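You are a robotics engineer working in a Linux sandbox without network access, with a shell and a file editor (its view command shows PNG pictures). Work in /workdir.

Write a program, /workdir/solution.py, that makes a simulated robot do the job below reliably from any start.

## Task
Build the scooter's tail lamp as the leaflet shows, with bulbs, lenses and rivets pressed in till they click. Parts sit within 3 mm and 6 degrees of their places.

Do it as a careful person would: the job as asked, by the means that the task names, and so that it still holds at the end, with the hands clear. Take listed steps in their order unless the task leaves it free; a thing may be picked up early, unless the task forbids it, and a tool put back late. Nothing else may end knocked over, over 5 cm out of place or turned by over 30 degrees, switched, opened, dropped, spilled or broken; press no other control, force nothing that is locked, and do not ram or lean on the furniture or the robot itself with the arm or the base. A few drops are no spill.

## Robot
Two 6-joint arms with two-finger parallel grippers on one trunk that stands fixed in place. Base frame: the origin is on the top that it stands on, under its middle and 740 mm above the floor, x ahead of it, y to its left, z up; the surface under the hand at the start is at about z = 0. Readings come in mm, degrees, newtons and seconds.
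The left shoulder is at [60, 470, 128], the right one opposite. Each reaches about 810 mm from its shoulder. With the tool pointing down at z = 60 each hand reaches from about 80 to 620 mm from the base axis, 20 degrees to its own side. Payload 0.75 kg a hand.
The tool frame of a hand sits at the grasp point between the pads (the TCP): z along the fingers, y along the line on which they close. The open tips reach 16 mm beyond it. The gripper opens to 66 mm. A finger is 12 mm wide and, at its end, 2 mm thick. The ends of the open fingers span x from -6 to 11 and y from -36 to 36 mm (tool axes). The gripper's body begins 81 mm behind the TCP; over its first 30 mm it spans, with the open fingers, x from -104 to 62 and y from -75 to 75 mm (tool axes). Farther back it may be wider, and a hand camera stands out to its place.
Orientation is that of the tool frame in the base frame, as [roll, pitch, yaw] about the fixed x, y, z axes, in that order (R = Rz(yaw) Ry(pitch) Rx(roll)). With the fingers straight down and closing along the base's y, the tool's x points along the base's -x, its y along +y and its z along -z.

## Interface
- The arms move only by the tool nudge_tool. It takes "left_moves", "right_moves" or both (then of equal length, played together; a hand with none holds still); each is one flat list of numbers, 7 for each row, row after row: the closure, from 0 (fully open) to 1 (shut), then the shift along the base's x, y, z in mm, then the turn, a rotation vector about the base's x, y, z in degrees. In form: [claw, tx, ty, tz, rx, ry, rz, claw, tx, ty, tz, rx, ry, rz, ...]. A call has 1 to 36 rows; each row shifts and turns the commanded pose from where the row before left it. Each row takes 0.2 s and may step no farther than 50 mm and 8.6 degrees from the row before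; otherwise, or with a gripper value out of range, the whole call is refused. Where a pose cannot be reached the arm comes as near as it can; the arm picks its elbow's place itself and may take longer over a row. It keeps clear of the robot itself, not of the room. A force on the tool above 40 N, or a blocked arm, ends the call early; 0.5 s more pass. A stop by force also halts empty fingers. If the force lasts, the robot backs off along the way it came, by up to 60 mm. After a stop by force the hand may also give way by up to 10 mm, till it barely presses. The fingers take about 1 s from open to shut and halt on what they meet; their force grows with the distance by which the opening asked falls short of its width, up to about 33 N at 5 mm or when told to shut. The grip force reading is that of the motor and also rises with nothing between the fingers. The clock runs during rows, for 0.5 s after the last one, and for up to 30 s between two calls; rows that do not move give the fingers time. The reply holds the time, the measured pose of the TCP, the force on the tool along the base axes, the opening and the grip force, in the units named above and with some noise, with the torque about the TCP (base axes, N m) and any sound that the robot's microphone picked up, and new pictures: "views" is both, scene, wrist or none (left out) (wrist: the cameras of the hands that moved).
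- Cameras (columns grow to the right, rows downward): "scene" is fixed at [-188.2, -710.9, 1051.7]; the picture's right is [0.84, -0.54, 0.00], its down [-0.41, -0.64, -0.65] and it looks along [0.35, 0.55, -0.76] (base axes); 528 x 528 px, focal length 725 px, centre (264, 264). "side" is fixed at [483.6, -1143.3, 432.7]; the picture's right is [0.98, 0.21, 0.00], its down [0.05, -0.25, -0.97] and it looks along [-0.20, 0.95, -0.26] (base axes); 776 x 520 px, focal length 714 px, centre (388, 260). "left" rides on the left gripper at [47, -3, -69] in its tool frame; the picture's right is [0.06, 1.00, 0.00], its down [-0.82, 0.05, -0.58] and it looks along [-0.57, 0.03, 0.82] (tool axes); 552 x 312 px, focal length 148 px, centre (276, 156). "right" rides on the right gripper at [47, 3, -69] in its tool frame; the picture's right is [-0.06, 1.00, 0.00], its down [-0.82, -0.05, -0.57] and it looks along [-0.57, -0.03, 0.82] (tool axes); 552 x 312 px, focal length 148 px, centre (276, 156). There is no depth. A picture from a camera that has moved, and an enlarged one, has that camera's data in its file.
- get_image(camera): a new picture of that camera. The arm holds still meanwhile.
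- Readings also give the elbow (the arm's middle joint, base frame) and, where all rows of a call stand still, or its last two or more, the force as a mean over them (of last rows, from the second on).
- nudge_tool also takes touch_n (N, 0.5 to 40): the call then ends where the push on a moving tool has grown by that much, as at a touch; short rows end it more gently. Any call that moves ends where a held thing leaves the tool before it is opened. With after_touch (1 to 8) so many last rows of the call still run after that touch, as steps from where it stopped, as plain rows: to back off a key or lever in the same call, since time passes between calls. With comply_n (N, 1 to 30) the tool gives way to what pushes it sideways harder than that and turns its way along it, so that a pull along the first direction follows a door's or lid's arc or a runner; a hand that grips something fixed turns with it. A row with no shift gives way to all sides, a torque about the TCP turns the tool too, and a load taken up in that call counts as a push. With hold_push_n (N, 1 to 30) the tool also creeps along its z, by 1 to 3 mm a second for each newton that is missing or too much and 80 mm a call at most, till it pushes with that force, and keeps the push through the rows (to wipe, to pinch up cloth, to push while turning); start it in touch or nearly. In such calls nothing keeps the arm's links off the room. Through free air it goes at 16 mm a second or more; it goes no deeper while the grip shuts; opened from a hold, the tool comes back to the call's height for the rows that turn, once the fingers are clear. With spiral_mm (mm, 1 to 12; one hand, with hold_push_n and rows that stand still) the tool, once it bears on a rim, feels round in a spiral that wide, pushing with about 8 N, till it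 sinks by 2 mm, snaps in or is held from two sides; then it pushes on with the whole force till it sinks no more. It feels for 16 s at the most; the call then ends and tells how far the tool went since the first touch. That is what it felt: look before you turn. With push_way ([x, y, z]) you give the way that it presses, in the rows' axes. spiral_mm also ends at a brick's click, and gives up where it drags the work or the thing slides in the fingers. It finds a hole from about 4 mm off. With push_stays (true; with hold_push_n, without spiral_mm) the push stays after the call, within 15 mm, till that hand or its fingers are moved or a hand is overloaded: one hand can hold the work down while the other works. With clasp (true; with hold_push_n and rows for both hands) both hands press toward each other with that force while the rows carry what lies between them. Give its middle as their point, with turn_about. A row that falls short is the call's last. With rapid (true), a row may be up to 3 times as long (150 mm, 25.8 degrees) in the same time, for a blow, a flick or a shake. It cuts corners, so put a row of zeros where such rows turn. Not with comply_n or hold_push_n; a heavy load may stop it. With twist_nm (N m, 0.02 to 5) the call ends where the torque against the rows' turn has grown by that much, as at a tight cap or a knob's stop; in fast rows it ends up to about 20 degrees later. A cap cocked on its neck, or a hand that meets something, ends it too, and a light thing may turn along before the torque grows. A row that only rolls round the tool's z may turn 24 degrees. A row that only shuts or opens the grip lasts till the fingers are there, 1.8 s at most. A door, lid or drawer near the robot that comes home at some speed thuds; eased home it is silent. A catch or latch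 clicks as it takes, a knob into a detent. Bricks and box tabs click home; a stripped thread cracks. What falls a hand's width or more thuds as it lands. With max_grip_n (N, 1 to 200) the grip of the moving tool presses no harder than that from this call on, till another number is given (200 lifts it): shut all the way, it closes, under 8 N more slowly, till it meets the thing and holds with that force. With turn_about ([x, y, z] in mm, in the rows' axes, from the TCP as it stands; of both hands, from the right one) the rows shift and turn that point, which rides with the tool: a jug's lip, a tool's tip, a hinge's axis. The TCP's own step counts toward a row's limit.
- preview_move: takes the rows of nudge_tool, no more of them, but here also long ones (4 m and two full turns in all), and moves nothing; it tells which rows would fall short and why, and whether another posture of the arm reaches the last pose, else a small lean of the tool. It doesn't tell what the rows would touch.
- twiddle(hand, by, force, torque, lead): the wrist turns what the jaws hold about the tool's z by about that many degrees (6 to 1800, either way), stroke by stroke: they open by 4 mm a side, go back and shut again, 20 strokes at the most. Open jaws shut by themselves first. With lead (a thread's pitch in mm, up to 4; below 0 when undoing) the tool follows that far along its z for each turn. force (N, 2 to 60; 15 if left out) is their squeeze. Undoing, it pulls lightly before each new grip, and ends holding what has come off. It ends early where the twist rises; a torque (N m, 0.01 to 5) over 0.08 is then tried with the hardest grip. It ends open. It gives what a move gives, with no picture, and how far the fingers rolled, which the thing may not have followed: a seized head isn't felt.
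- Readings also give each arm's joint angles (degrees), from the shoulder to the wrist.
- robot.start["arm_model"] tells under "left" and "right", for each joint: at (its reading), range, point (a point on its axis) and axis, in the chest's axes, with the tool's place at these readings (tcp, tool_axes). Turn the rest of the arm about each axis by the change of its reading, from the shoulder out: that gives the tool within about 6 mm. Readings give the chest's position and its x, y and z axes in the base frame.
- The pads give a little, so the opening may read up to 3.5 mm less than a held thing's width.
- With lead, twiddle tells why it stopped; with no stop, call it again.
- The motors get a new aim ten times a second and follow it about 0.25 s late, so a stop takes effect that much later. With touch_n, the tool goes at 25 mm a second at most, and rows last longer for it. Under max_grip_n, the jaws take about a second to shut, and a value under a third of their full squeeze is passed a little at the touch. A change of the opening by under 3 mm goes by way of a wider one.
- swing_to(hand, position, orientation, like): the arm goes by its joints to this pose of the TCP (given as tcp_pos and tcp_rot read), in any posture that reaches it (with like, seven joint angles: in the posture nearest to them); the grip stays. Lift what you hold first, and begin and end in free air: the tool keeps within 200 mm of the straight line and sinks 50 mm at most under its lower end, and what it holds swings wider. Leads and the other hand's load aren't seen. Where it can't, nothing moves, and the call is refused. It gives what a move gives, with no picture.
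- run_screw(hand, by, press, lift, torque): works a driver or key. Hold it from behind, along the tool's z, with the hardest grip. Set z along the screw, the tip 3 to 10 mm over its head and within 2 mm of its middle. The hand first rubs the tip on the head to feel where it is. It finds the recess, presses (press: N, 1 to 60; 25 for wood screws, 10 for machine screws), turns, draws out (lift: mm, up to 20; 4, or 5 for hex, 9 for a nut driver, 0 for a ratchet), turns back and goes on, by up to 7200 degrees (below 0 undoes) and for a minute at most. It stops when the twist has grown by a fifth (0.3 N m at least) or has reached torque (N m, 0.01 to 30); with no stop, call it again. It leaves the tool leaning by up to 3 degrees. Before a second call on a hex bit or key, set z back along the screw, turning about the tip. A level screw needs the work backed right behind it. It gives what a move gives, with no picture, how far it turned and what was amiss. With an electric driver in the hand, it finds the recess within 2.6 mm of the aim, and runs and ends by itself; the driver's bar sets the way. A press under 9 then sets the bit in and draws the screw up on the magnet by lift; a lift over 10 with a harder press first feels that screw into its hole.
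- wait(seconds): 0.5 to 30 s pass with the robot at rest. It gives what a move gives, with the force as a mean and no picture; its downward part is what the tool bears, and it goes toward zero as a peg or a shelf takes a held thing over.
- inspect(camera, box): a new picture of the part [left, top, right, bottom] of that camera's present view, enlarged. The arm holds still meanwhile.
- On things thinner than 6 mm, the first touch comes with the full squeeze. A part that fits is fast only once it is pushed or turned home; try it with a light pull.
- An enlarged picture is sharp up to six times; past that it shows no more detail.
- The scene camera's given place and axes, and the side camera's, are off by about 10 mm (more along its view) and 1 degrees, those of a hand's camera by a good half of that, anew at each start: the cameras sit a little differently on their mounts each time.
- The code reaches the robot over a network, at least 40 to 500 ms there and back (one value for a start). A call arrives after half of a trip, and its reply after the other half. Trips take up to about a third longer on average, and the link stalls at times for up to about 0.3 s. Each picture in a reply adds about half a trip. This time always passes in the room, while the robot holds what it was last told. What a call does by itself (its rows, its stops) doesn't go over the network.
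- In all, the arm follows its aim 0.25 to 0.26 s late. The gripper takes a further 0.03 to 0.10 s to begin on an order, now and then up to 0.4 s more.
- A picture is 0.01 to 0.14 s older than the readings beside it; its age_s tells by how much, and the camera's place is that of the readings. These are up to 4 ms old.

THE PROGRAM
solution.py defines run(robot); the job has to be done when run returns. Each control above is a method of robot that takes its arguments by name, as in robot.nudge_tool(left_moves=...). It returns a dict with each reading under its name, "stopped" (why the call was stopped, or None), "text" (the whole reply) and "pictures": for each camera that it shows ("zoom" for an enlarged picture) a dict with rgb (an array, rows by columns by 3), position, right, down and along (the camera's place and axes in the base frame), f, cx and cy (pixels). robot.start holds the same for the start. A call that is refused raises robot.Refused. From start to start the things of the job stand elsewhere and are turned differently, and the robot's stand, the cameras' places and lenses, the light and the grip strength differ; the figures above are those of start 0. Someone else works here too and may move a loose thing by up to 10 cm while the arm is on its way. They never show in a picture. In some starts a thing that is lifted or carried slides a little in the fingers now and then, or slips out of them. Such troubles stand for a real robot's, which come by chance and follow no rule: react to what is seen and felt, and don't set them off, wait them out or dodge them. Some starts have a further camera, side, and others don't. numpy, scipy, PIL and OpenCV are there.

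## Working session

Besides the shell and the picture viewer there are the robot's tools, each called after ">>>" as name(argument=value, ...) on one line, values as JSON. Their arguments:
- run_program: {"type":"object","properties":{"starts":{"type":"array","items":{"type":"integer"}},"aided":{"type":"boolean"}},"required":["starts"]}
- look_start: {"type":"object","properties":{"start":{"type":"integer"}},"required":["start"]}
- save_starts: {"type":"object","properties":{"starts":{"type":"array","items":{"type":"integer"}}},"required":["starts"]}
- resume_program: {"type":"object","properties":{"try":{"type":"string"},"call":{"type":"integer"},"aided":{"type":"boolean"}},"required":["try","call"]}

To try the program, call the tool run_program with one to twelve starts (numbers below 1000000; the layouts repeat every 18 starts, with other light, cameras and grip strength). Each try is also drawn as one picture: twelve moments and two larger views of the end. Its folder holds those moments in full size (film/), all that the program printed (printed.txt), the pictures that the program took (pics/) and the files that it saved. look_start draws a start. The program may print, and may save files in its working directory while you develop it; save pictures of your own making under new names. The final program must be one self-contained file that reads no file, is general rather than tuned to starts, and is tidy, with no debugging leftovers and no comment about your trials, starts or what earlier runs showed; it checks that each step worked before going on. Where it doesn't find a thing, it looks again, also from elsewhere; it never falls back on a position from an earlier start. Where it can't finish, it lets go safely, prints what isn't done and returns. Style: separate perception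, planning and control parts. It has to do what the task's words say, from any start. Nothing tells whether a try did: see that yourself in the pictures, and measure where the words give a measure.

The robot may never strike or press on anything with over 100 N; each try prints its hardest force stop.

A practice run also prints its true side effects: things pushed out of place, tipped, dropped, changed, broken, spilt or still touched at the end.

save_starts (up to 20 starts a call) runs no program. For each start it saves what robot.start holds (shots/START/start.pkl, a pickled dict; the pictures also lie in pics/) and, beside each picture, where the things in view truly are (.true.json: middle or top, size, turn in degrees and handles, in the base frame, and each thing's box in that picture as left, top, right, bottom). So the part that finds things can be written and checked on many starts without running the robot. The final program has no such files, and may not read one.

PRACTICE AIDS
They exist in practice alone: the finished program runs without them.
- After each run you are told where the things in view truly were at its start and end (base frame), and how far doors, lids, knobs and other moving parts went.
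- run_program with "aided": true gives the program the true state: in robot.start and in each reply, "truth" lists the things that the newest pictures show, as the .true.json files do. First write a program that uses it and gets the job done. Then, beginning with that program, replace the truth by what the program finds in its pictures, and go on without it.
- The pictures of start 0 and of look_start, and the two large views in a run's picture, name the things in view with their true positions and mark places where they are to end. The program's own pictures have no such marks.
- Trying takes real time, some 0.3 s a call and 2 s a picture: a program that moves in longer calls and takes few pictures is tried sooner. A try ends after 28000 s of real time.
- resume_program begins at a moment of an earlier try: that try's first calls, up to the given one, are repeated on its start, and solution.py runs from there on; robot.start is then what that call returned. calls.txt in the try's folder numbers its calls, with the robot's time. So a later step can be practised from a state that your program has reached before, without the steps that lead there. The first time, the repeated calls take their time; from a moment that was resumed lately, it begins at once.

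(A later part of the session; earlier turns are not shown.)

```bash
cd /workdir && cat src/b_shapes.py
```

```text
BRIGHT = np.array([1.0, 1.0, 1.0]) / 3      # how log colour changes from outside an edge to inside
DARK = -BRIGHT
ORANGE = np.array([0.3, 0.0, -0.3])
RED = np.array([0.3, -0.15, -0.15])
ANY = np.zeros(3)


@dataclass
class Edges:
    """Points on a thing's visible edges."""
    points: np.ndarray
    along: np.ndarray
    outward: np.ndarray
    contrast: np.ndarray

    def __getitem__(self, keep):
        return Edges(self.points[keep], self.along[keep], self.outward[keep], self.contrast[keep])

    def __len__(self):
        return len(self.points)

    @staticmethod
    def joined(pieces):
        return Edges(*(np.vstack([getattr(piece, name) for piece in pieces])
                       for name in ("points", "along", "outward", "contrast")))


def loop(radius, z, half=(0.0, 0.0), at=(0.0, 0.0), contrast=ANY, spacing=3.0):
    """A level rounded rectangle: a rectangle of that half size, grown by the radius."""
    points, outward = [], []
    if radius:
        count = 4 * max(3, round(np.pi * radius / 2 / spacing))
        turn = (np.arange(count) + 0.5) * 2 * np.pi / count
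        outward.append(np.c_[np.cos(turn), np.sin(turn)])
        points.append(np.sign(outward[0]) * half + radius * outward[0])
    for axis in (0, 1):
        count = int(np.ceil(2 * half[axis] / spacing))
        run = np.outer(((np.arange(count) + 0.5) / max(count, 1) * 2 - 1) * half[axis], np.eye(2)[axis])
        for side in (1, -1):
            outward.append(np.tile(side * np.eye(2)[1 - axis], (count, 1)))
            points.append(run + outward[-1] * (half[1 - axis] + radius))
    points, outward = np.vstack(points) + at, np.vstack(outward)
    outward = np.c_[outward, np.zeros(len(points))]
    return Edges(np.c_[points, np.full(len(points), z)], np.cross(UP, outward), outward,
                 np.tile(contrast, (len(points), 1)))


class Solid:
    """A convex body: a level rectangle, grown by a radius that changes with height."""

    def __init__(self, profile, half=(0.0, 0.0), at=(0.0, 0.0), contrast=ANY):
        self.half, self.at, self.contrast = np.array(half, float), np.array(at, float), contrast
        profile = np.array(profile, float)
        turn = np.radians(np.add.outer([0, 90, 180, 270], np.linspace(0.01, 89.99, 10)).ravel())
        ways = np.c_[np.cos(turn), np.sin(turn)]
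        self.cloud = np.vstack([np.c_[np.sign(ways) * half + radius * ways + at, np.full(len(ways), z)]
                                for radius, z in profile])
        self.centre = (self.cloud.min(0) + self.cloud.max(0)) / 2
        self.radius = norm(self.cloud - self.centre).max()
        walls = unit(np.diff(profile, axis=0))[:, ::-1] * (1, -1)
        self.walls = np.vstack([walls, (0, -1), (0, 1)])
        self.levels = np.r_[(walls * profile[1:]).sum(1), -profile[0, 1], profile[-1, 1]]
        self.hollow = None      # the room in it that fingers can reach into

    def distance(self, points):
        """A lower bound of the distance to the body; below zero inside it."""
        beyond = abs(points[..., :2] - self.at) - self.half
        radius = norm(np.maximum(beyond, 0)) + np.minimum(beyond.max(-1), 0)
        return (np.stack([radius, points[..., 2]], -1) @ self.walls.T - self.levels).max(-1)

    def gap(self, points):
        """How near some points come to the body, or from within to the wall of its hollow."""
        gaps = self.distance(points)
        if self.hollow and (gaps < 0).any():
            return -self.hollow.distance(points[gaps < 1.5]).max()
        return gaps.min(initial=np.inf)

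    def covers(self, eye, points):
        """Which points the body hides from the eye."""
        rays = points[:, None] + unit(eye - points)[:, None] * np.geomspace(0.5, 60, 20)[:, None]
        return self.distance(rays).min(1) < 0.1

    def outline(self, eye, count=56):
        sight = unit(self.centre - eye)
        across = unit(np.cross(sight, np.eye(3)[abs(sight).argmin()]))
        rays = self.cloud - eye
        flat = rays @ np.array([across, np.cross(sight, across)]).T / (rays @ sight)[:, None]
        hull = cv2.convexHull((1000 * flat).astype(np.float32), returnPoints=False).ravel()
        hull = np.r_[hull, hull[0]]
        run = np.r_[0, np.cumsum(norm(np.diff(flat[hull], axis=0)))]
        place = np.interp((np.arange(count) + 0.5) / count * run[-1], run, np.arange(len(hull)))
        first, second = self.cloud[hull[place.astype(int)]], self.cloud[hull[place.astype(int) + 1]]
        points = first + (second - first) * (place % 1)[:, None]
        outward = unit(np.cross(second - first, points - eye))
        outward *= np.sign(((points - self.centre) * outward).sum(1))[:, None]
        return Edges(points, np.cross(outward, unit(points - eye)), outward, np.tile(self.contrast, (count, 1)))


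def prism(radius, bottom, top, half=(0.0, 0.0), at=(0.0, 0.0), contrast=ANY):
    return Solid([(radius, bottom), (radius, top)], half, at, contrast)


def gaps_to(bodies, points, enough):
    """The distance from some points to each body that may be nearer than enough."""
    low, high, gaps = points.min(0), points.max(0), []
    for frame, solid in bodies:
        centre = carry(frame, solid.centre)
        if norm(np.clip(centre, low, high) - centre) < solid.radius + enough:
            near = points[norm(points - centre) < solid.radius + enough]
            gaps.append(min(enough, solid.gap(carry(inverse(frame), near))))
    return np.array(gaps)


def seen_through(mouth, eye, edges):
    """Those edges inside a hollow that the eye sees through the hollow's top."""
    top = mouth.cloud[:, 2].max()
    rays = eye - edges.points
    exits = edges.points + rays * ((top - edges.points[:, 2]) / np.maximum(rays[:, 2], 1e-3))[:, None]
    exits[:, 2] = mouth.centre[2]
    return edges[mouth.distance(exits) < -0.3]


class Shape:
    """A part's form. It stands on z = 0, and x is its long way."""
    INSETS = (2.0, 4.0, 6.0)

    def __init__(self, *solids):
        self.solids = solids
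        self.cloud = np.vstack([solid.cloud for solid in solids])
        self.size = np.ptp(self.cloud, axis=0)
        self.centre = self.cloud[:, 2].max() / 2 * UP
        length, width, _ = np.ptp(solids[0].cloud, axis=0)
        sole = [(x, y, 0) for x in np.arange(width - length, length - width, 24) / 2 for y in (-width / 2, 0, width / 2)]
        self.bulk = np.vstack([self.cloud[::3], *sole])     # points for checking its room
        self.plain = self      # what can be seen of it from afar

    def edges(self, eye):
        pieces = []
        for solid in self.solids:
            outline = solid.outline(eye, int(np.clip(1.2 * norm(np.ptp(solid.cloud, axis=0)), 28, 110)))
            for other in self.solids:
                if other is not solid:
                    outline = outline[~other.covers(eye, outline.points)]
            pieces.append(outline)
        return Edges.joined(pieces + self.inner_edges(eye))

    def inner_edges(self, eye):
        return []

    def skin(self, eye):
        """Points inside the outline, where the part shows its colour."""
        outline = self.solids[0].outline(eye, 60 // len(self.INSETS))
        return np.vstack([outline.points - inset * outline.outward for inset in self.INSETS])


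class Reflector(Shape):
    def __init__(self, radius, half, holes, hole, floor=2.5, height=19.8, wall=1.1):
        super().__init__(Solid([(radius - 0.6, 0), (radius, 0.8), (radius, height)], half))
        self.solids[0].hollow = prism(radius - wall, height / 2, 2 * height, half)
        self.mouth = prism(radius - wall, 0, height, half)
        self.rim = loop(radius - wall, height, half, contrast=DARK)
        self.holes = Edges.joined([loop(hole, floor, at=(x, 0)) for x in holes])
        self.underside = [loop(radius - wall, 0, half), *(loop(hole + 0.7, 0, at=(x, 0)) for x in holes)]

    def inner_edges(self, eye):
        if eye[2] < 0:
            return self.underside
        return [self.rim, seen_through(self.mouth, eye, self.holes)] if eye[2] > self.size[2] else []


class Bulb(Shape):
    """A glass on a flat blade. The blade's top shows through the glass, and each face has two dark strips."""

    def __init__(self, profile, blade, contrast, floor_contrast):
        radius, z = profile[0]
        super().__init__(Solid(profile, contrast=contrast),
                         Solid([(0.05, 0), (0.6, 0.7), (0.6, z)], np.subtract(blade, 0.55)))
        self.plain = Shape(self.solids[0])
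        self.floor = loop(radius, z, contrast=floor_contrast, spacing=1.5)
        self.blade_top = loop(0, z + 0.3, blade, contrast=-floor_contrast, spacing=0.9)
        face, strip, side, up = np.array(list(itertools.product((1, -1), (1, -1), (1, -1), range(2, 8)))).T
        self.strips = Edges(np.c_[strip * blade[0] / 2 + 0.3 * side, face * blade[1], up], np.tile(UP, (len(up), 1)),
                            np.outer(side, (1, 0, 0)), np.tile(DARK, (len(up), 1)))

    def inner_edges(self, eye):
        sight = unit(eye - self.centre)
        facing = np.sign(self.strips.points[:, 1]) * sight[1] > 0.3
        strips = self.strips[facing & ~self.solids[0].covers(eye, self.strips.points)]
        return [strips, self.floor, self.blade_top] if sight[2] > 0.15 else [strips]


class Lens(Shape):
    def __init__(self, radius, shoulder, crown, half, contrast, height=48.0, wall=1.6):
        turn = np.linspace(0, np.pi / 2, 7)
        dome = np.c_[crown + (radius - crown) * np.cos(turn), shoulder + (height - shoulder) * np.sin(turn)]
        super().__init__(Solid([(radius, 0), *dome], half, contrast=contrast))
        self.rim = [loop(radius, 0, half), loop(radius - wall, 0, half)]

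    def inner_edges(self, eye):
        return self.rim if eye[2] < -10 else []


class Rivet(Shape):
    def __init__(self, head, neck, shoulder, top, crown, stem, tip):
        super().__init__(Solid([(head, neck), (head, shoulder), (crown, top)]),
                         Solid([(tip, 0), (stem, 2), (stem, neck)]))
        self.crown = loop(crown, top, spacing=1.5)

    def inner_edges(self, eye):
        return [self.crown] if eye[2] > self.size[2] else []


class Surround(Shape):
    INSETS = (2.2,)

    def __init__(self, radius, height, tab, opening, corner, length, hole):
        ends = (-1, 1)
        super().__init__(prism(radius, 0, height, (76, 0), contrast=DARK),
                         *(prism(4.5, 0, tab, (10.5, 8.5), (115 * end, 0), DARK) for end in ends))
        windows = [(corner, height, (length - corner, opening - corner), (0, 0))]
        windows += [(opening, height, (0, 0), (76 * end, 0)) for end in ends]
        windows += [(hole, tab, (0, 0), (117 * end, 0)) for end in ends]
        self.windows = [(prism(r, 0, z, half, at), loop(r, z, half, at, BRIGHT, 5), loop(r, 0, half, at, BRIGHT, 5))
                        for r, z, half, at in windows]

    def inner_edges(self, eye):
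        pieces = []
        for mouth, top, bottom in self.windows:
            pieces += [top[((eye - top.points) * top.outward).sum(1) > 0], seen_through(mouth, eye, bottom)]
        return pieces


class Housing:
    """The lamp's housing in its jig. Its x runs lengthwise; z = 0 is the bench."""
    DECK, RIM, SOCKET_TOP, JIG = 33.7, 42.2, 45.2, 26.6
    STOP_AT, INDICATOR_AT, RIVET_AT = 20.0, 76.0, 117.0

    def __init__(self):
        pieces = [loop(13.2, self.RIM, (29.85, 5.85), contrast=DARK, spacing=5)]
        flanks = loop(0, self.DECK, (72, 27.95), spacing=5)
        pieces.append(flanks[flanks.outward[:, 0] == 0])
        for end in (1, -1):
            stop, indicator, rivet = ((end * u, 0) for u in (self.STOP_AT, self.INDICATOR_AT, self.RIVET_AT))
            tab = loop(4.5, self.DECK, (8.4, 8.4), rivet)
            pieces += [loop(11.0, self.SOCKET_TOP - 1.1, at=stop, contrast=BRIGHT),
                       loop(8.5, self.SOCKET_TOP - 1.1, at=indicator, contrast=BRIGHT, spacing=2.3),
                       loop(0, self.SOCKET_TOP - 1.4, (7.8, 2.5), stop, DARK),
                       loop(0, self.SOCKET_TOP - 1.4, (5.0, 2.2), indicator, DARK),
                       loop(19.05, self.RIM, at=indicator, contrast=DARK, spacing=5),
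                       loop(4.1, self.DECK - 0.6, at=rivet, contrast=DARK, spacing=1.6),
                       tab[tab.outward[:, 0] * end > -0.1]]
            for side in (1, -1):
                block = loop(0, self.JIG, (12.4, 4), (end * 62.5, side * 33.9), BRIGHT, 4)
                pieces.append(block[block.outward[:, 1] * side > -0.5])
        self.lines = Edges.joined(pieces)
        self.deck = prism(28, 0, self.DECK, (76, 0))
        self.solids = [self.deck, prism(4.5, 0, self.DECK, (125.5, 8.4)), prism(21, 0, self.RIM, (76, 0)),
                       prism(3, 0, 24, (14, 10), (4, 42)), prism(1, 0, 13, (11, 8), (34, 53))]
        self.solids += [prism(0.5, 0, top, (12, reach), (62.5 * end, 0))
                        for end in (1, -1) for top, reach in ((self.JIG, 37.6), (12, 40))]
        self.grey = np.array([(u, v, self.DECK) for u in (-125, -108, -50, 50, 108, 125) for v in (-8, 8)])
        self.corners = np.array([(u, v, self.DECK) for u in (-131, 131) for v in (-16, 16)]
                                + [(u, v, self.JIG) for u in (-76, 76) for v in (-39, 39)], float)

    def edges(self, eye):
        return self.lines


HOUSING = Housing()


@dataclass(eq=False)
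class Kind:
    name: str
    shape: Shape
    colour: tuple         # ranges of log red/green, log green/blue and log brightness, against the housing's grey
    period: float         # it looks the same after this turn; 0 if it is round
    tips_at: float        # how high on it the fingertips go
    seat: float           # the height of its foot when it is home
    mouth: float          # the height of its foot when it begins to go in
    places: tuple         # where along the housing parts of this kind go
    clicks: bool = True
    handed: bool = False  # the two look alike, but each catches in one of the places only
    falls: tuple = (90, 180)    # the angles at which it comes to rest when it tips over

    @property
    def width(self):
        return self.shape.size[1]

    @property
    def oblong(self):
        return self.shape.size[0] > 1.2 * self.width

    def resting(self, tip, on_end=False):
        """Its pose on the bench when tipped over by that angle, sideways or onto its end."""
        turn = rot((tip, 0, 0)) @ rot((0, 0, 90 * on_end))
        return pose(-turn @ self.shape.centre * (1, 1, 0) - (self.shape.cloud @ turn[2]).min() * UP, turn)

    def rests(self, fallen=True):
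        """The poses in which it can be on the bench: upright, and then the fallen ones."""
        poses = [self.resting(tip) for tip in (0, *self.falls)]
        if self.oblong and 90 in self.falls:
            poses.append(self.resting(90, on_end=True))
        return poses if fallen else poses[:1]


MIDDLE, ENDS = (0.0,), (Housing.INDICATOR_AT, -Housing.INDICATOR_AT)
CHROME = ((-0.08, 0.1), (-0.08, 0.11), (-1.1, 0.7))
LONG_REFLECTOR = Kind("long reflector", Reflector(12, (30, 6), (-20, 20), hole=12.0), CHROME,
                      period=180, tips_at=11.0, seat=34.3, mouth=Housing.SOCKET_TOP, places=MIDDLE, clicks=False)
ROUND_REFLECTOR = Kind("round reflector", Reflector(18, (0, 0), (0,), hole=9.25), CHROME,
                       period=0, tips_at=11.0, seat=34.3, mouth=Housing.SOCKET_TOP, places=ENDS, clicks=False)
CLEAR_BULB = Kind("clear bulb",
                  Bulb([(8.17, 10), (10, 14.7), (10, 31.4), (7.5, 38), (5.9, 39.65), (2, 40.95)],
                       (7.6, 2.37), ANY, BRIGHT),
                  ((-0.05, 0.06), (-0.05, 0.065), (-0.6, 0.4)),
                  period=180, tips_at=20.0, seat=35.8, mouth=Housing.SOCKET_TOP,
                  places=(Housing.STOP_AT, -Housing.STOP_AT), falls=(90,))
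ORANGE_BULB = Kind("orange bulb",
                   Bulb([(6.14, 9.1), (7.5, 13.8), (7.5, 29.1), (5.74, 33.8), (4.85, 35), (1.5, 36)],
                        (4.93, 2.05), ORANGE, np.array([0.5, 0, 0])),
                   ((0.3, 0.75), (0.5, 2.2), (-1.4, 0.0)),
                   period=180, tips_at=20.0, seat=35.8, mouth=Housing.SOCKET_TOP, places=ENDS, falls=(90,))
RED_LENS = Kind("red lens", Lens(16.2, 35.5, 4.0, (30.7, 6.6), RED), ((0.45, 2.2), (-0.1, 0.24), (-2.0, -0.7)),
                period=180, tips_at=17.0, seat=33.9, mouth=Housing.RIM, places=MIDDLE)
ORANGE_LENS = Kind("orange lens", Lens(23.0, 33.8, 15.0, (0, 0), ORANGE), ((0.35, 0.95), (0.45, 2.4), (-1.7, -0.2)),
                   period=0, tips_at=17.0, seat=33.9, mouth=Housing.RIM, places=ENDS, handed=True)
SURROUND = Kind("surround", Surround(28.3, 13.0, 4.0, 24.1, 18.3, 48.3, 4.8), ((-0.1, 0.1), (-0.1, 0.12), (-3.0, -0.7)),
                period=180, tips_at=2.5, seat=34.2, mouth=71.0, places=MIDDLE, clicks=False, falls=())
RIVET = Kind("rivet", Rivet(8, 13.9, 22.5, 24, 6.46, 3.83, 2.5), ((-0.06, 0.1), (0.035, 0.22), (-0.45, 0.8)),
             period=0, tips_at=15.5, seat=25.5, mouth=Housing.DECK, places=(Housing.RIVET_AT, -Housing.RIVET_AT),
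             falls=(71, 90, 180))
ORDER = (LONG_REFLECTOR, ROUND_REFLECTOR, CLEAR_BULB, ORANGE_BULB, ORANGE_LENS, RED_LENS, SURROUND, RIVET)
# The wooden board for spare bulbs is no part of the lamp, but it can be in the fingers' way.
BOARD = Kind("board", Shape(prism(1, 0, 7, (77.5, 47), (-2, 0)), prism(1, 0, 19, (19, 47), (56.5, 0)),
                            *(prism(radius, 7, 17, at=(x, y), contrast=DARK)
                              for radius, x in ((10.5, -55.5), (8.5, 0)) for y in (25, -25))),
             ((0.1, 0.35), (0.2, 0.7), (-0.7, 0.4)), period=360, tips_at=0, seat=0, mouth=0, places=())


class Hand:
    """The gripper's form, in tool axes."""
    PAD, TIP = np.array([2.5, 0.0, 9.0]), np.array([2.5, 0.0, 16.0])
    # A finger's cross sections: z, then from and to in x, then from and to in y beyond the opening.
    SECTIONS = np.array([(-62, -28, 25, 4, 26), (-52, -32, 31, 4, 26), (-35, -24, 20, 3, 23.5),
                         (-20, -17.4, 16.1, 2, 18), (0, -8.5, 11, 0.8, 9.5), (16, -2.5, 7.5, 0, 2)])
    # Rail, camera, motor and wrist: the lowest and the highest corner of each.
    BLOCKS = (((-35, -75, -111), (32, 75, -81)), ((30, -24, -100), (64, 24, -64)),
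              ((-110, -24, -140), (-35, 24, -86)), ((-45, -40, -240), (32, 40, -111)))

    def __init__(self):
        heights = np.r_[np.arange(16, -20, -3), np.arange(-20, -82, -8)]
        sections = np.array([np.interp(heights, self.SECTIONS[:, 0], column) for column in self.SECTIONS.T]).T
        self.finger = np.array([(x, y, z) for z, x0, x1, y0, y1 in sections
                                for x in np.linspace(x0, x1, 5) for y in (y0, y1)])
        faces = []
        for low, high in self.BLOCKS:
            ticks = [np.linspace(a, b, int((b - a) / 14) + 2) for a, b in zip(low, high)]
            grid = np.stack(np.meshgrid(*ticks), -1).reshape(-1, 3)
            faces.append(grid[((grid == low) | (grid == high)).any(1)])
        self.body = np.vstack(faces)
        # What the robot keeps away from its own body: the gripper's whole width, down to the tips.
        self.span = np.array([(x, y, z) for x in (-25, 25) for y in (-70, -35, 0, 35, 70) for z in (-100, -45, 10)])

    def fingers(self, opening):
        return [(self.finger + (0, opening / 2, 0)) * (1, side, 1) for side in (1, -1)]

    def points(self, opening):
        return np.vstack([*self.fingers(opening), self.body])


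HAND = Hand()
```

```bash
cd /workdir && cat src/e_find.py
```

```text
@dataclass(eq=False)
class Part:
    kind: Kind
    frame: np.ndarray
    place: float = None                          # where along the housing it sits, once it is home
    disturbed: bool = False                      # it may have fallen over
    tried: list = field(default_factory=list)    # tool poses from which taking it has failed
    refused: list = field(default_factory=list)  # places where it has not clicked

    @property
    def centre(self):
        return carry(self.frame, self.kind.shape.centre)

    @property
    def cloud(self):
        return carry(self.frame, self.kind.shape.cloud)

    @property
    def foot(self):
        return self.cloud[:, 2].min()

    @property
    def top(self):
        return self.cloud[:, 2].max()

    @property
    def lying(self):
        return 45 < tilt_of(self.frame) < 135

    @property
    def perched(self):
        return self.foot > 20

    @property
    def bodies(self):
        return [(self.frame, solid) for solid in self.kind.shape.solids]


def likeness(kind, views, frames):
    """From 0 to 1: how well the pictures' edges and colours agree with a part in these poses, one for each."""
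    sharp, tinted, total = [], [], 1
    for view, frame in zip(views, frames):
        eye = carry(inverse(frame), view.eye)
        edges = kind.shape.plain.edges(eye)
        pixels, normals = view.trace(edges, frame)
        normals = normals * max(1.0, 0.35 * view.pixels_per_mm(frame[:3, 3]))
        spots = pixels[:, None] + normals[:, None] * np.linspace(-1, 1, 5)[:, None]
        drops = (sample(view.logs, spots - way[:, None]) - sample(view.logs, spots + way[:, None])
                 for way in (normals, normals[:, ::-1] * (1, -1)))
        across, along = (edge_strength(drop, edges.contrast[:, None]) for drop in drops)
        sharp += list(np.clip((across - 2 * abs(along)).max(1) / 0.08, 0, 1)[view.shows(pixels)])
        tinted += list(view.coloured(carry(frame, kind.shape.skin(eye)), kind.colour))
        total = max(total, len(edges))
    if len(sharp) < 0.35 * total or not tinted:
        return 0.0
    return np.mean(sharp) * min(1.0, np.mean(tinted) / 0.8) * min(1.0, 0.5 + 0.6 * len(sharp) / total)


def spread_of(frame, about, sizes):
    """Nudges of a frame that stand for shifts and turns along the axes of another one."""
    local = inverse(frame) @ about
    return np.array([difference(pose(), local @ nudged(pose(), step / 1000) @ inverse(local)) * 1000
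                     for step in np.diag(sizes)])


class Scan:
    """Slides the parts' outlines over a picture that is laid on a level plane at about their height."""
    TILE, BORDER, WAYS, UNSEEN = 48, 190, 12, 0.45

    def __init__(self, view, area, level):
        self.view, self.level = view, level
        self.low, high = np.round(area)
        logs, valid = view.plan(self.low, high, level)
        left, top, width, height = cv2.boundingRect(valid.astype(np.uint8))
        crop = np.s_[top:top + max(height, 8), left:left + max(width, 8)]
        self.logs, self.valid, self.low = logs[crop], valid[crop], self.low + (top, left)
        slopes = np.gradient(cv2.GaussianBlur(self.logs, (0, 0), 0.6), axis=(0, 1))
        ways = [edge_strength(slopes[0] * np.cos(turn) + slopes[1] * np.sin(turn), ANY)
                for turn in np.arange(self.WAYS) * np.pi / self.WAYS]
        edges = [cv2.dilate(np.clip((ways[k] - 2.5 * ways[k - self.WAYS // 2]) / 0.03, 0, 1), np.ones((3, 3)))
                 for k in range(self.WAYS)]
        # One layer for each direction of edge, and a last one for the colour that is looked for.
        layers = np.array([np.where(self.valid, layer, self.UNSEEN) for layer in edges + [0]], np.float32)
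        layers = np.pad(layers, [(0, 0)] + [(self.BORDER, self.BORDER + self.TILE)] * 2, constant_values=self.UNSEEN)
        self.colour = layers[-1, self.BORDER:-self.BORDER - self.TILE, self.BORDER:-self.BORDER - self.TILE]
        self.windows = np.lib.stride_tricks.sliding_window_view(layers, (self.TILE,) * 2, axis=(1, 2))

    def candidates(self, kind, rest):
        """Likely poses of a kind of part that rests in a given way, with their scores."""
        tinted = self.view.has_colour(self.logs, kind.colour) & self.valid
        reach = norm(carry(rest, kind.shape.cloud)[:, :2]).max()
        solid = cv2.morphologyEx(tinted.astype(np.float32), cv2.MORPH_OPEN, np.ones((2, 2)))
        enough = cv2.boxFilter(solid, -1, (int(1.4 * reach),) * 2, normalize=False) > 0.3 * reach * kind.width
        self.colour[:] = np.where(self.valid, tinted, self.UNSEEN)
        sweep = 360 if 1 < tilt_of(rest) < 179 else 180 if kind.oblong else 1
        yaws = np.arange(0, sweep, np.clip(250 / reach, 2.5, 15))
        found = []
        for row in range(0, len(enough), self.TILE):
            for column in range(0, enough.shape[1], self.TILE):
                if not enough[row:row + self.TILE, column:column + self.TILE].any():
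                    continue
                frames = [flat_pose(*(self.low + (row, column) + self.TILE // 2), 0, yaw) @ rest for yaw in yaws]
                scores = np.array([self._scores(kind.shape.plain, frame) for frame in frames])
                for i, j in peaks_of(np.maximum(scores.max(0) - 0.3, 0), 5, 3):
                    shift = (i - self.TILE // 2, j - self.TILE // 2, 0)
                    found.append((scores[:, i, j].max(), shifted(frames[scores[:, i, j].argmax()], shift)))
        return found

    def _scores(self, shape, frame):
        eye = self.view.eye

        def laid(points):
            rays = carry(frame, points) - eye
            return eye[:2] + rays[:, :2] * (self.level - eye[2]) / rays[:, 2:] - self.low

        def mean_of(layers, spots):
            spots = np.clip(np.round(spots).astype(int) + self.BORDER - self.TILE // 2,
                            0, np.array(self.windows.shape[1:3]) - 1)
            return self.windows[layers, spots[:, 0], spots[:, 1]].mean(0)

        edges, skin = self._looks(shape, tuple(np.round(carry(inverse(frame), eye) / 40) * 40))
        spots = laid(edges.points)
        along = laid(edges.points + edges.along) - spots
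        ways = np.round(np.arctan2(-along[:, 0], along[:, 1]) / np.pi * self.WAYS).astype(int) % self.WAYS
        return mean_of(ways, spots) * np.minimum(mean_of(-1, laid(skin)) / 0.8, 1)

    @staticmethod
    @functools.lru_cache(maxsize=1000)
    def _looks(shape, eye):
        return shape.edges(np.array(eye)), shape.skin(np.array(eye))


class Sighting:
    """A part's likely pose, fitted in each of the distant pictures that show its place."""

    def __init__(self, part, views, least_shown=0.3):
        self.kind = part.kind
        self.views = [view for view in views if view.shows(view.project(part.cloud)).mean() > least_shown]
        turn = 5 if part.kind.oblong or part.lying else 0.01
        spread = spread_of(part.frame, pose(part.centre), (3, 3, 2, 0.01, 0.01, turn))
        self.fits = [fit_edges(part.kind.shape.plain, [view], part.frame, spread, 4.0) for view in self.views]

    def score(self, hidden_by=()):
        return likeness(self.kind, [view.without(hidden_by) for view in self.views], [fit.frame for fit in self.fits])

    def part(self):
        return Part(self.kind, max(self.fits, key=lambda fit: fit.support * fit.shown).frame)


def find_parts(views, area, known, wanted, fallen=False):
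    """The wanted kinds of part, as many of each as the list names, where no known body stands."""
    views = [view.without(known) for view in views]
    sought = [(kind, rest, []) for kind in dict.fromkeys(wanted) for rest in kind.rests(fallen)]
    for scan in (Scan(view, area + [[-80], [80]], 15.0) for view in views):
        for kind, rest, candidates in sought:
            candidates += scan.candidates(kind, rest)
    ranking = []
    for kind, rest, candidates in sought:
        spots = []
        for _, frame in sorted(candidates, key=lambda candidate: -candidate[0]):
            if len(spots) < 14 and all(norm(frame[:3, 3] - spot) > 8 for spot in spots):
                spots.append(frame[:3, 3])
                sighting = Sighting(Part(kind, frame), views)
                trust = (0.6 if outside(area, frame[:3, 3]).any() else 1.0) * (0.9 if tilt_of(rest) else 1.0)
                if trust * sighting.score() > 0.4:
                    ranking.append((trust * sighting.score() * kind.shape.size.prod() ** 0.17, sighting))
    parts, bodies = [], []
    for _, sighting in sorted(ranking, key=lambda entry: -entry[0]):
        if sighting.score(bodies) > 0.4:
            needed = sum(part.kind is sighting.kind for part in parts) < wanted.count(sighting.kind)
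            if needed:
                parts.append(replace(sighting.part(), disturbed=fallen))
            if needed or sighting.score() > 0.65:
                bodies += sighting.part().bodies
    return parts


def find_perched(kind, views, spot, bodies):
    """A part that rests on the housing at any angle, near a spot, or None. The pictures are from several sides."""
    shape, middle, depth = kind.shape.plain, kind.shape.centre + (kind.seat + 2) * UP, kind.mouth - kind.seat
    tall = [(frame, solid) for frame, solid in bodies if carry(frame, solid.cloud)[:, 2].max() > middle[2] + 2]
    views = [view.without(tall) for view in views]

    def overlap(frame):
        return -gaps_to(bodies, carry(frame, shape.cloud), 0.0).min(initial=0)

    best, most = None, 0.45
    for tip, lift in ((0, 0), (22, 0), (45, 0), (68, 0), (90, 0), (112, 0), (0, 0.9 * depth), (15, 0.7 * depth)):
        rest = pose(middle + lift * UP, rot((tip, 0, 0))) @ pose(-kind.shape.centre)
        found = Scan(views[0], spot[:2] + [[-140], [140]], middle[2] + lift).candidates(kind, rest)
        for _, frame in sorted((entry for entry in found if overlap(entry[1]) < 6), key=lambda entry: -entry[0])[:8]:
            for reach in (4.0, 2.5):
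                spread = spread_of(frame, frame @ pose(kind.shape.centre), (6, 6, 6, 15, 15, 15))
                fit = fit_edges(shape, views, frame, spread, reach)
                frame = fit.frame
            merit = fit.support * likeness(kind, views, [frame] * len(views))
            if merit > most and overlap(frame) < 4:
                best, most = Part(kind, frame), merit
    return best


def has_gone(part, views, others):
    """Whether pictures that show a part's place show it empty."""
    sighting = Sighting(part, [view.without(others) for view in views], 0.9)
    return bool(sighting.views) and sighting.score() < 0.25


def find_leaflets(views):
    """The sheets of paper that lean at the far side of the bench, as bodies."""
    paper, lean = ((-0.02, 0.1), (-0.03, 0.16), (-0.4, 0.8)), 27.0
    low, high = np.array([350, -620]), np.array([760, 620])
    sheets = np.zeros(high - low, np.uint8)
    for view in views:
        logs, valid = view.plan(low, high, 0.0)
        sheets |= valid & view.has_colour(logs, paper)
    sheets = cv2.morphologyEx(sheets, cv2.MORPH_CLOSE, np.ones((7, 7)))
    sheets = cv2.morphologyEx(sheets, cv2.MORPH_OPEN, np.ones((5, 45)))
    bodies = []
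    for contour in cv2.findContours(sheets, cv2.RETR_EXTERNAL, cv2.CHAIN_APPROX_SIMPLE)[0]:
        corners = cv2.approxPolyDP(cv2.convexHull(contour), 4, True)[:, 0, ::-1] + low
        sides = [(a, b) for a, b in zip(corners, np.roll(corners, -1, 0)) if (b - a)[1] > 2 * abs(b - a)[0]]
        if cv2.contourArea(contour) < 1200 or not sides:
            continue
        a, b = max(sides, key=lambda side: norm(side[1] - side[0]))
        half = norm(b - a) / 2
        frame = (flat_pose(*(a + b) / 2, 0, np.degrees(np.arctan2(a[0] - b[0], b[1] - a[1])))
                 @ pose((-3, 0, 0), rot((0, lean, 0))))
        face = carry(frame, [(0, y, z) for y in np.linspace(-half, half, 30) for z in range(5, 120, 5)])
        if np.concatenate([view.coloured(face, paper) for view in views]).mean() > 0.4:
            bodies.append((frame, prism(1, 0, 305, (29, half + 2), (30, 0))))
    return bodies


def find_board(views, area):
    """The board for spare bulbs, found by a pair of its black sockets, as bodies."""
    spots = 0
    for view in views:
        logs, valid = view.plan(*np.round(area), 15.0)
        grey = cv2.GaussianBlur(logs.mean(2), (0, 0), 3)
        spots = np.maximum(spots, (cv2.erode(grey, RING) - grey) * valid)
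    peaks = peaks_of(cv2.GaussianBlur(spots, (0, 0), 2), 10, 12) + area[0]
    frames = [flat_pose(*(a + b) / 2, 0, np.degrees(np.arctan2(a[0] - b[0], b[1] - a[1])))
              for a, b in itertools.permutations(peaks, 2) if abs(norm(b - a) - 50) < 5]
    best = max((Sighting(Part(BOARD, frame), views) for frame in frames), key=Sighting.score, default=None)
    return best.part().bodies if best and best.score() > 0.5 else []


class PartlyHidden:
    """A shape less those of its edges that other bodies hide."""

    def __init__(self, shape, frame, bodies):
        self.shape = shape
        self.bodies = [(inverse(where) @ frame, solid) for where, solid in bodies
                       if solid.distance(carry(inverse(where) @ frame, shape.bulk)).min() < 50]

    def edges(self, eye):
        edges = self.shape.edges(eye)
        for into, solid in self.bodies:
            edges = edges[~solid.covers(carry(into, eye), carry(into, edges.points + 0.5 * UP))]
        return edges


def best_fit(shape, view, guess, spread, reach, starts, good=0.7):
    """Fit from a guess and, while that is not good, from other starts; one of those has to do clearly better."""
    best = fit_edges(shape, [view], guess, spread, reach)
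    for start in starts:
        if best.support > good:
            break
        fit = fit_edges(shape, [view], guess, spread, reach, start)
        if fit.support * min(1, fit.shown / 0.3) > best.support + 0.07:
            best = fit
    return best


def with_blade(shape, view, frame, spread, trust=0.0):
    """Fit a bulb in every turn about its own axis; the given turn counts for so much more than the others."""
    spread = np.vstack([spread, (0, 0, 0, 0, 0, 10)])
    fits = [fit_edges(shape, [view], frame @ flat_pose(0, 0, 0, turn), spread, 1.2) for turn in range(0, 180, 15)]
    return max(fits, key=lambda fit: fit.support + trust * (fit is fits[0]))


def play_of(part, across, up):
    """How unsure the pose of a loose part is, given how unsure its position is."""
    tilt, turn = 6 if part.lying or part.perched else 0.01, 5 if part.lying or part.kind.oblong else 0.01
    return spread_of(part.frame, pose(part.centre), (across, across, up, tilt, tilt, turn))


def fit_loose(part, view, bodies, level, shifts=()):
    """Fit a loose part from its supposed pose, on the bench's top if the picture allows that."""
    shape = PartlyHidden(part.kind.shape.plain, part.frame, bodies)
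    if part.perched:
        return fit_edges(shape, [view], part.frame, play_of(part, 1, 0.5), 2.0)
    fit = best_fit(shape, view, part.frame, play_of(part, 5, 4), 5.0, [shifted(part.frame, shift) for shift in shifts])
    seen = Part(part.kind, fit.frame)
    if seen.foot > level + 5:
        return fit
    sight = seen.centre - view.eye
    guess = shifted(fit.frame, sight * (level - seen.foot) / sight[2])
    standing = fit_edges(shape, [view], guess, play_of(part, 3, 0.5), 2.0)
    return standing if standing.support > fit.support - 0.03 else fit


def other_rests(part, view, foot):
    """The part in each way of resting, where the picture would show it in the same place."""
    for rest in (Part(part.kind, frame) for frame in part.kind.rests()):
        sight = part.centre - view.eye
        spot = view.eye + sight * (foot + rest.centre[2] - view.eye[2]) / sight[2]
        for yaw in range(0, 360 if rest.lying else 1, 30):
            yield Part(part.kind, flat_pose(*spot[:2], foot, yaw_of(part.frame) + yaw) @ rest.frame)


def locate(part, view, bodies, level):
    """A loose part's pose in a close picture, or None if it is not there. The level is that of the bench's top."""
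    kind, shifts = part.kind, [(0, 0, 8), (6, 0, 0), (-6, 0, 0), (0, 6, 0), (0, -6, 0)]

    def merit(fit):
        return fit.support * min(1, fit.shown / 0.5) - 0.1 * (Part(kind, fit.frame).foot > level + 5)

    fit = fit_loose(part, view, bodies, level, shifts)
    if not part.perched and merit(fit) < (0.8 if part.disturbed else 0.5):
        rough = [fit_loose(other, view, bodies, level) for other in other_rests(Part(kind, fit.frame), view, part.foot)]
        other = max((fit_loose(Part(kind, other.frame), view, bodies, level, shifts)
                     for other in sorted(rough, key=merit)[-4:]), key=merit)
        fit = other if merit(other) > max(0.6, merit(fit) + 0.12) else fit
    if fit.support < 0.5 or fit.shown < 0.3 or likeness(kind, [view], [fit.frame]) < 0.15:
        return None
    if kind.shape.plain is not kind.shape:
        fit = with_blade(kind.shape, view, fit.frame, play_of(Part(kind, fit.frame), 3, 0.5))
    return fit.frame


def locate_in_hand(kind, view, held):
    """A part's pose in the tool's frame. It may have slid along the pads or swung between them."""
    guess, pad = view.tool @ held, view.tool @ pose(Hand.PAD)
    spread = spread_of(guess, pad, (3, 0.6, 3, 1, 6, 1))
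    slides = [(x, 0, z, 0, swing, 0) for swing in (0, 14, -14) for x in (0, 5, -5) for z in (0, 5, 10, -5)]
    starts = [nudged(pad, np.array(slide, float)) @ inverse(pad) @ guess for slide in slides[1:]]
    starts += [guess @ flat_pose(side * x, 0) for x in np.arange(10, kind.shape.size[0] / 2, 5) for side in (1, -1)]
    fit = best_fit(kind.shape.plain, view, guess, spread, 3.0, starts)
    if fit.support < 0.5:
        return None
    if kind.shape.plain is not kind.shape:
        fit = with_blade(kind.shape, view, fit.frame, spread, trust=0.07)
    return inverse(view.tool) @ fit.frame


def sits_at(part, view, bodies):
    """Whether a picture shows a part in the pose in which it is taken to be."""
    shape = PartlyHidden(part.kind.shape.plain, part.frame, bodies)
    fit = fit_edges(shape, [view], part.frame, (1.5, 1.5, 1.5, 1.5, 1.5, 1.5), 2.5)
    off, sight = Part(part.kind, fit.frame).centre - part.centre, part.centre - view.eye
    return (fit.support > 0.45 and norm(np.cross(off, unit(sight))) < 3
            and abs(off @ unit(sight)) < 2 + norm(sight) / 50 and norm(difference(part.frame, fit.frame)[3:]) < 6)
```

```bash
cd /workdir && cat src/d_vision.py
```

```text
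# =============================================================================
# Perception
# =============================================================================

RING = cv2.circle(np.zeros((33, 33), np.uint8), (16, 16), 16, 1)      # goes round a socket


class View:
    """A picture with its camera's true pose."""

    def __init__(self, picture, camera, grey=0.0):
        self.rgb = picture["rgb"]
        self.smooth = cv2.GaussianBlur(self.rgb.astype(np.float32), (0, 0), 0.6)
        self.logs = np.log(self.smooth + 20) - np.float32(grey)
        self.ceiling = np.log(247 + 20) - grey
        self.f = picture["f"]
        self.centre = np.array([picture["cx"], picture["cy"]]) - 0.5
        self.camera = camera
        self.clear = np.zeros(self.rgb.shape[:2], np.uint8)
        self.clear[2:-2, 2:-2] = 1

    @property
    def eye(self):
        return self.camera[:3, 3]

    def project(self, points):
        local = (points - self.eye) @ self.camera[:3, :3]
        return local[..., :2] / np.maximum(local[..., 2:], 1.0) * self.f + self.centre

    def pixels_per_mm(self, point):
        return self.f / max((point - self.eye) @ self.camera[:3, 2], 1.0)

    def hide(self, points, margin=2):
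        """Leave out what lies behind a convex body."""
        hull = cv2.convexHull(np.clip(self.project(points), -2e4, 2e4).round().astype(np.int32))
        cv2.fillConvexPoly(self.clear, hull, 0)
        cv2.polylines(self.clear, [hull], True, 0, 2 * margin + 1)

    def without(self, bodies):
        view = copy.copy(self)
        view.clear = self.clear.copy()
        for frame, solid in bodies:
            points = carry(frame, solid.cloud)
            points = points[(points - self.eye) @ self.camera[:3, 2] > 5]
            if len(points):
                view.hide(points)
        return view

    def shows(self, pixels):
        height, width = self.clear.shape
        return self.clear[np.clip(pixels[..., 1].round(), 0, height - 1).astype(int),
                          np.clip(pixels[..., 0].round(), 0, width - 1).astype(int)] > 0

    def has_colour(self, logs, colour):
        """Which of these pixels may be of a colour. An overexposed channel is truly brighter than it reads."""
        most = logs + 0.25 * (logs > self.ceiling)
        (low, high), brightness = np.transpose(colour), logs.mean(-1)
        tinted = (most[..., :2] - logs[..., 1:] > low[:2]) & (logs[..., :2] - most[..., 1:] < high[:2])
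        return tinted.all(-1) & (brightness > low[2]) & (brightness < high[2])

    def coloured(self, points, colour):
        """For each of these points that is in view, whether it has a colour."""
        pixels = self.project(points)
        return self.has_colour(sample(self.logs, pixels[None])[0], colour)[self.shows(pixels)]

    def plan(self, low, high, z):
        """The picture laid on a level plane, one pixel a millimetre, and where it is valid."""
        x, y = np.meshgrid(np.arange(low[0], high[0]), np.arange(low[1], high[1]), indexing="ij")
        pixels = self.project(np.dstack([x, y, np.full(x.shape, z)]))
        return sample(self.logs, pixels), self.shows(pixels)

    def trace(self, edges, frame):
        """Where edges lie in the picture, and their outward directions there."""
        pixels = self.project(carry(frame, edges.points))
        along = self.project(carry(frame, edges.points + 0.05 * edges.along)) - pixels
        outward = self.project(carry(frame, edges.points + 0.05 * edges.outward)) - pixels
        normals = unit(along[:, ::-1] * (1, -1))
        return pixels, normals * np.where((normals * outward).sum(1) < 0, -1, 1)[:, None]

    def nearest_edges(self, pixels, normals, contrast, reach):
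        """How far along each normal the picture has a fitting edge, and whether it has one."""
        steps = np.arange(-np.ceil(reach) - 1, np.ceil(reach) + 1.1, 0.5)
        lines = pixels[:, None] + normals[:, None] * steps[:, None]
        sideways = (normals[:, ::-1] * (1, -1))[:, None]
        profile = sum(sample(self.smooth, lines + k * sideways) for k in (-1.2, 0, 1.2)) / 3
        drop = (profile[:, :-2] - profile[:, 2:]) / (profile.mean(1, keepdims=True) + 20)
        strength, steps = edge_strength(drop, contrast[:, None]), steps[2:-2]
        before, here, after = strength[:, :-2], strength[:, 1:-1], strength[:, 2:]
        peaks = np.where((here >= before) & (here >= after) & (here > 0.025), here, 0)
        best = (np.sqrt(peaks) * np.exp(-0.5 * (steps / reach) ** 2)).argmax(1)
        a, b, c = (values[np.arange(len(best)), best] for values in (before, here, after))
        found = peaks.max(1) > 0
        offsets = np.where(found, steps[best] + 0.25 * (a - c) / np.minimum(a - 2 * b + c, -1e-6), 0)
        return offsets, found & self.shows(pixels + normals * offsets[:, None])


def sample(image, pixels):
    pixels = pixels.astype(np.float32)
    return cv2.remap(image, pixels[..., 0], pixels[..., 1], cv2.INTER_LINEAR, borderMode=cv2.BORDER_REPLICATE)


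def edge_strength(drop, contrast):
    """How well a fall in log colour across an edge agrees with the expected contrast."""
    grey = drop @ BRIGHT
    any_kind = np.sqrt(np.maximum(9 * ((drop * drop) @ BRIGHT) - 8 * grey * grey, 0))
    return np.where(contrast.any(-1), np.einsum("...k,...k->...", drop, contrast), any_kind)


@dataclass
class Fit:
    frame: np.ndarray
    support: float            # the share of the edges in view that the pictures bear out
    shown: float              # the share of the edges that is in view
    information: np.ndarray   # inverse covariance of a nudge of the frame


def fit_edges(shape, views, guess, spread, reach, start=None):
    """Lay a shape's edges on the pictures'. The spread (six numbers, or six nudges) says how sure the guess is."""
    frame = guess if start is None else start
    spread = np.diag(spread) if np.ndim(spread) == 1 else spread
    prior = np.linalg.inv(spread.T @ spread)
    for share in (1.0, 1.0, 0.6, 0.35, 0.2, 0.0, 0.0):
        slopes, gaps, weights, scales, total = [], [], [], [], 0
        for view in views:
            edges = shape.edges(carry(inverse(frame), view.eye))
            pixels, normals = view.trace(edges, frame)
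            keep = view.shows(pixels)
            total += len(edges)
            if not keep.any():
                continue
            edges, pixels, normals = edges[keep], pixels[keep], normals[keep]
            zoom = view.pixels_per_mm(frame[:3, 3])
            window = max(2.0, 0.5 * zoom, share * reach * zoom)
            offsets, found = view.nearest_edges(pixels, normals, edges.contrast, window)
            moved = [view.project(carry(nudged(frame, step), edges.points)) for step in np.eye(6) * 1e-3]
            slopes.append(((np.array(moved) - pixels) * normals).sum(2).T * 1e3)
            gaps.append(offsets)
            weights.append(found)
            scales.append(np.full(len(edges), window / 2))
        if not slopes:
            return Fit(frame, 0.0, 0.0, prior)
        slopes, gaps, found, scales = (np.concatenate(v) for v in (slopes, gaps, weights, scales))
        pull, step = difference(frame, guess), np.zeros(6)
        for widen in (3, 2, 1, 1, 1):
            misfit = (gaps - slopes @ step) / scales
            weight = found / (1 + (misfit / widen) ** 2) ** 2 / scales ** 2
            information = slopes.T @ (slopes * weight[:, None]) + prior
            step = np.linalg.solve(information, slopes.T @ (weight * gaps) + prior @ pull)
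        frame = nudged(frame, step)
    return Fit(frame, np.mean(found & (abs(misfit) < 1)), len(gaps) / total, information)


def peaks_of(image, apart, most):
    """The highest local maxima, as rows and columns."""
    spots = np.argwhere((image == cv2.dilate(image, np.ones((2 * apart + 1,) * 2, np.uint8))) & (image > 0))
    return spots[np.argsort(-image[spots[:, 0], spots[:, 1]])[:most]]


def find_housing(view, expected=None):
    """Fit the housing where it is expected, or else to four bright sockets in a row."""
    if expected is not None:
        fit = fit_edges(HOUSING, [view], expected, (10, 10, 20, 6, 6, 6), 4.0)
        if fit.support > 0.93:
            return fit
    low = view.eye[:2] - 320
    plan, valid = view.plan(low, low + 640, Housing.SOCKET_TOP)
    bright = cv2.morphologyEx(plan.mean(2), cv2.MORPH_CLOSE, np.ones((7, 7), np.uint8))
    around = cv2.dilate(cv2.GaussianBlur(plan.mean(2), (0, 0), 2), RING)
    spots = (cv2.GaussianBlur(bright, (0, 0), 3.5) - around) * valid
    peaks = peaks_of(cv2.GaussianBlur(np.maximum(spots, 0), (0, 0), 2), 10, 40)
    inner = (1 - Housing.STOP_AT / Housing.INDICATOR_AT) / 2
    rows = []
    for a in peaks:
        for b in peaks:
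            scale = norm(b - a) / (2 * Housing.INDICATOR_AT)
            if tuple(b[::-1]) > tuple(a[::-1]) and 0.85 < scale < 1.15:
                weakest = min(spots[tuple(np.round(a + (b - a) * s).astype(int))] for s in (0, inner, 1 - inner, 1))
                rows.append((weakest, scale, low + (a + b) / 2, b - a))
    best = Fit(pose(), 0.0, 0.0, np.eye(6))
    for _, scale, middle, way in sorted(rows, key=lambda row: -row[0])[:3]:
        top = view.eye + (np.r_[middle, Housing.SOCKET_TOP] - view.eye) / scale
        guess = flat_pose(*(top - Housing.SOCKET_TOP * UP), np.degrees(np.arctan2(way[1], way[0])))
        for reach in (4.0, 3.0):
            fit = fit_edges(HOUSING, [view], guess, (10, 10, 20, 6, 6, 6), reach)
            guess = fit.frame
        best = max(best, fit, key=lambda f: f.support)
        if best.support > 0.7:
            break
    return best


class HandCamera:
    """Takes pictures with a hand's camera and says where it truly was."""

    def __init__(self, robot, arm):
        self.robot, self.arm = robot, arm
        self.whole = robot.start["pictures"][arm.side]
        self.pairs = []
        self.greys = []     # the housing's colour, as this camera shows it
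        self.note_given_place(robot.start)
        self.mount = self.given_mount

    @staticmethod
    def given_pose(picture):
        u, _, v = np.linalg.svd(np.array([picture["right"], picture["down"], picture["along"]]).T)
        return pose(picture["position"], u @ v)

    def note_given_place(self, reply):
        """Learn how the place that comes with a picture follows from the tool's reading."""
        self.pairs.append((self.arm.reading_in(reply), self.given_pose(reply["pictures"][self.arm.side])))
        terms = np.vstack([np.c_[tool[:3, :3], np.eye(3)] for tool, _ in self.pairs] + [0.1 * np.eye(6)[3:]])
        gaps = np.concatenate([(camera - tool)[:3, 3] for tool, camera in self.pairs] + [np.zeros(3)])
        solution = np.linalg.lstsq(terms, gaps, rcond=None)[0]
        turns = Rotation.from_matrix([(inverse(tool) @ camera)[:3, :3] for tool, camera in self.pairs])
        self.given_mount, self.given_shift = pose(solution[:3], turns.mean().as_matrix()), solution[3:]

    def motors_at(self, picture):
        camera = shifted(self.given_pose(picture), -self.given_shift)
        return self.arm.links.solve(camera @ inverse(self.given_mount))

    def view_of(self, picture):
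        tool = self.arm.links.forward(self.motors_at(picture) + self.arm.offsets)
        view = View(picture, tool @ self.mount, np.median(self.greys, 0) if self.greys else 0.0)
        view.tool, view.picture = tool, picture
        for finger in HAND.fingers(self.arm.width):
            view.hide(carry(tool, finger[finger[:, 2] > -55]))
        return view

    def look(self, points, margin=10.0):
        """An enlarged picture of these points."""
        whole = View(self.whole, self.arm.tool @ self.mount)
        size = np.array(whole.clear.shape[::-1], float)
        pixels = np.clip(whole.project(points), 0, size)
        low, high = pixels.min(0), pixels.max(0)
        extent = high - low + 2 * margin * whole.pixels_per_mm(points.mean(0))
        box = size * np.clip((extent / size).max(), 1 / 6, 0.9)
        corner = np.clip((low + high - box) / 2, 0, size - box)
        return self.look_at_box(np.r_[corner, np.minimum(corner + box, size)])

    def look_wide(self, zoom):
        """The middle of the field that the fingers leave free."""
        height, width = self.whole["rgb"].shape[:2]
        return self.look_at_box((width / 2 * (1 - 1 / zoom), 0, width / 2 * (1 + 1 / zoom), height / zoom))

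    def look_at_box(self, box):
        reply = self.robot.inspect(camera=self.arm.side, box=[float(v) for v in box])
        return self.view_of(reply["pictures"]["zoom"])

    def watching(self, target, distance, rotation, ahead=9.0):
        """The tool pose in which the camera sees a target so many degrees ahead of the fingers' direction."""
        sight = rot((0, -ahead, 0))[:, 2]
        return pose(target - rotation @ (sight * distance + self.mount[:3, 3]), rotation)


class Calibration:
    """Finds the joints' offsets, the cameras' mounts and the housing's pose from pictures of the housing."""

    SPREAD = np.r_[1.0, 0.6, 0.6, 2.5, 2.0, 1.5, 6.0, 6.0, 6.0, 0.5, 0.5, 0.5]
    PLAY = np.diag(np.square([0.15, 0.15, 0.2, 0.06, 0.06, 0.06]))

    def __init__(self, cameras):
        self.cameras = cameras
        self.sightings = []
        self.values = None
        self.housing = None

    def add(self, camera, view, fit):
        weight = np.linalg.cholesky(np.linalg.inv(np.linalg.inv(fit.information) + self.PLAY)).T
        self.sightings.append((camera, view.picture, inverse(view.camera) @ fit.frame, weight))
        deck = view.project(carry(fit.frame, HOUSING.grey))
        if view.shows(deck).any():
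            camera.greys.append(np.median(np.log(sample(view.smooth, deck[None])[0][view.shows(deck)] + 20), 0))
        if self.values is None:
            self.values = np.r_[np.zeros(12 * len(self.cameras)), fit.frame[:2, 3], 0.0, yaw_of(fit.frame)]
        motors = [camera.motors_at(picture) for camera, picture, _, _ in self.sightings]
        self.values = least_squares(self._misfit, self.values, args=(motors,), loss="soft_l1", f_scale=2.5,
                                    x_scale="jac", max_nfev=25, ftol=1e-4).x
        self._apply(self.values)

    def count(self, camera):
        return sum(sighting[0] is camera for sighting in self.sightings)

    def _apply(self, values):
        for camera, own in zip(self.cameras, values[:-4].reshape(-1, 12)):
            camera.arm.offsets, camera.mount = own[:6], nudged(camera.given_mount, own[6:])
        self.housing = flat_pose(*values[-4:])

    def _misfit(self, values, motors):
        self._apply(values)
        terms = [(values[:-4].reshape(-1, 12) / self.SPREAD).ravel(), values[-2:-1] / 1.0]
        for (camera, _, seen, weight), q in zip(self.sightings, motors):
            tool = camera.arm.links.forward(q + camera.arm.offsets)
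            terms.append(weight @ difference(tool @ camera.mount @ seen, self.housing))
        return np.concatenate(terms)
```

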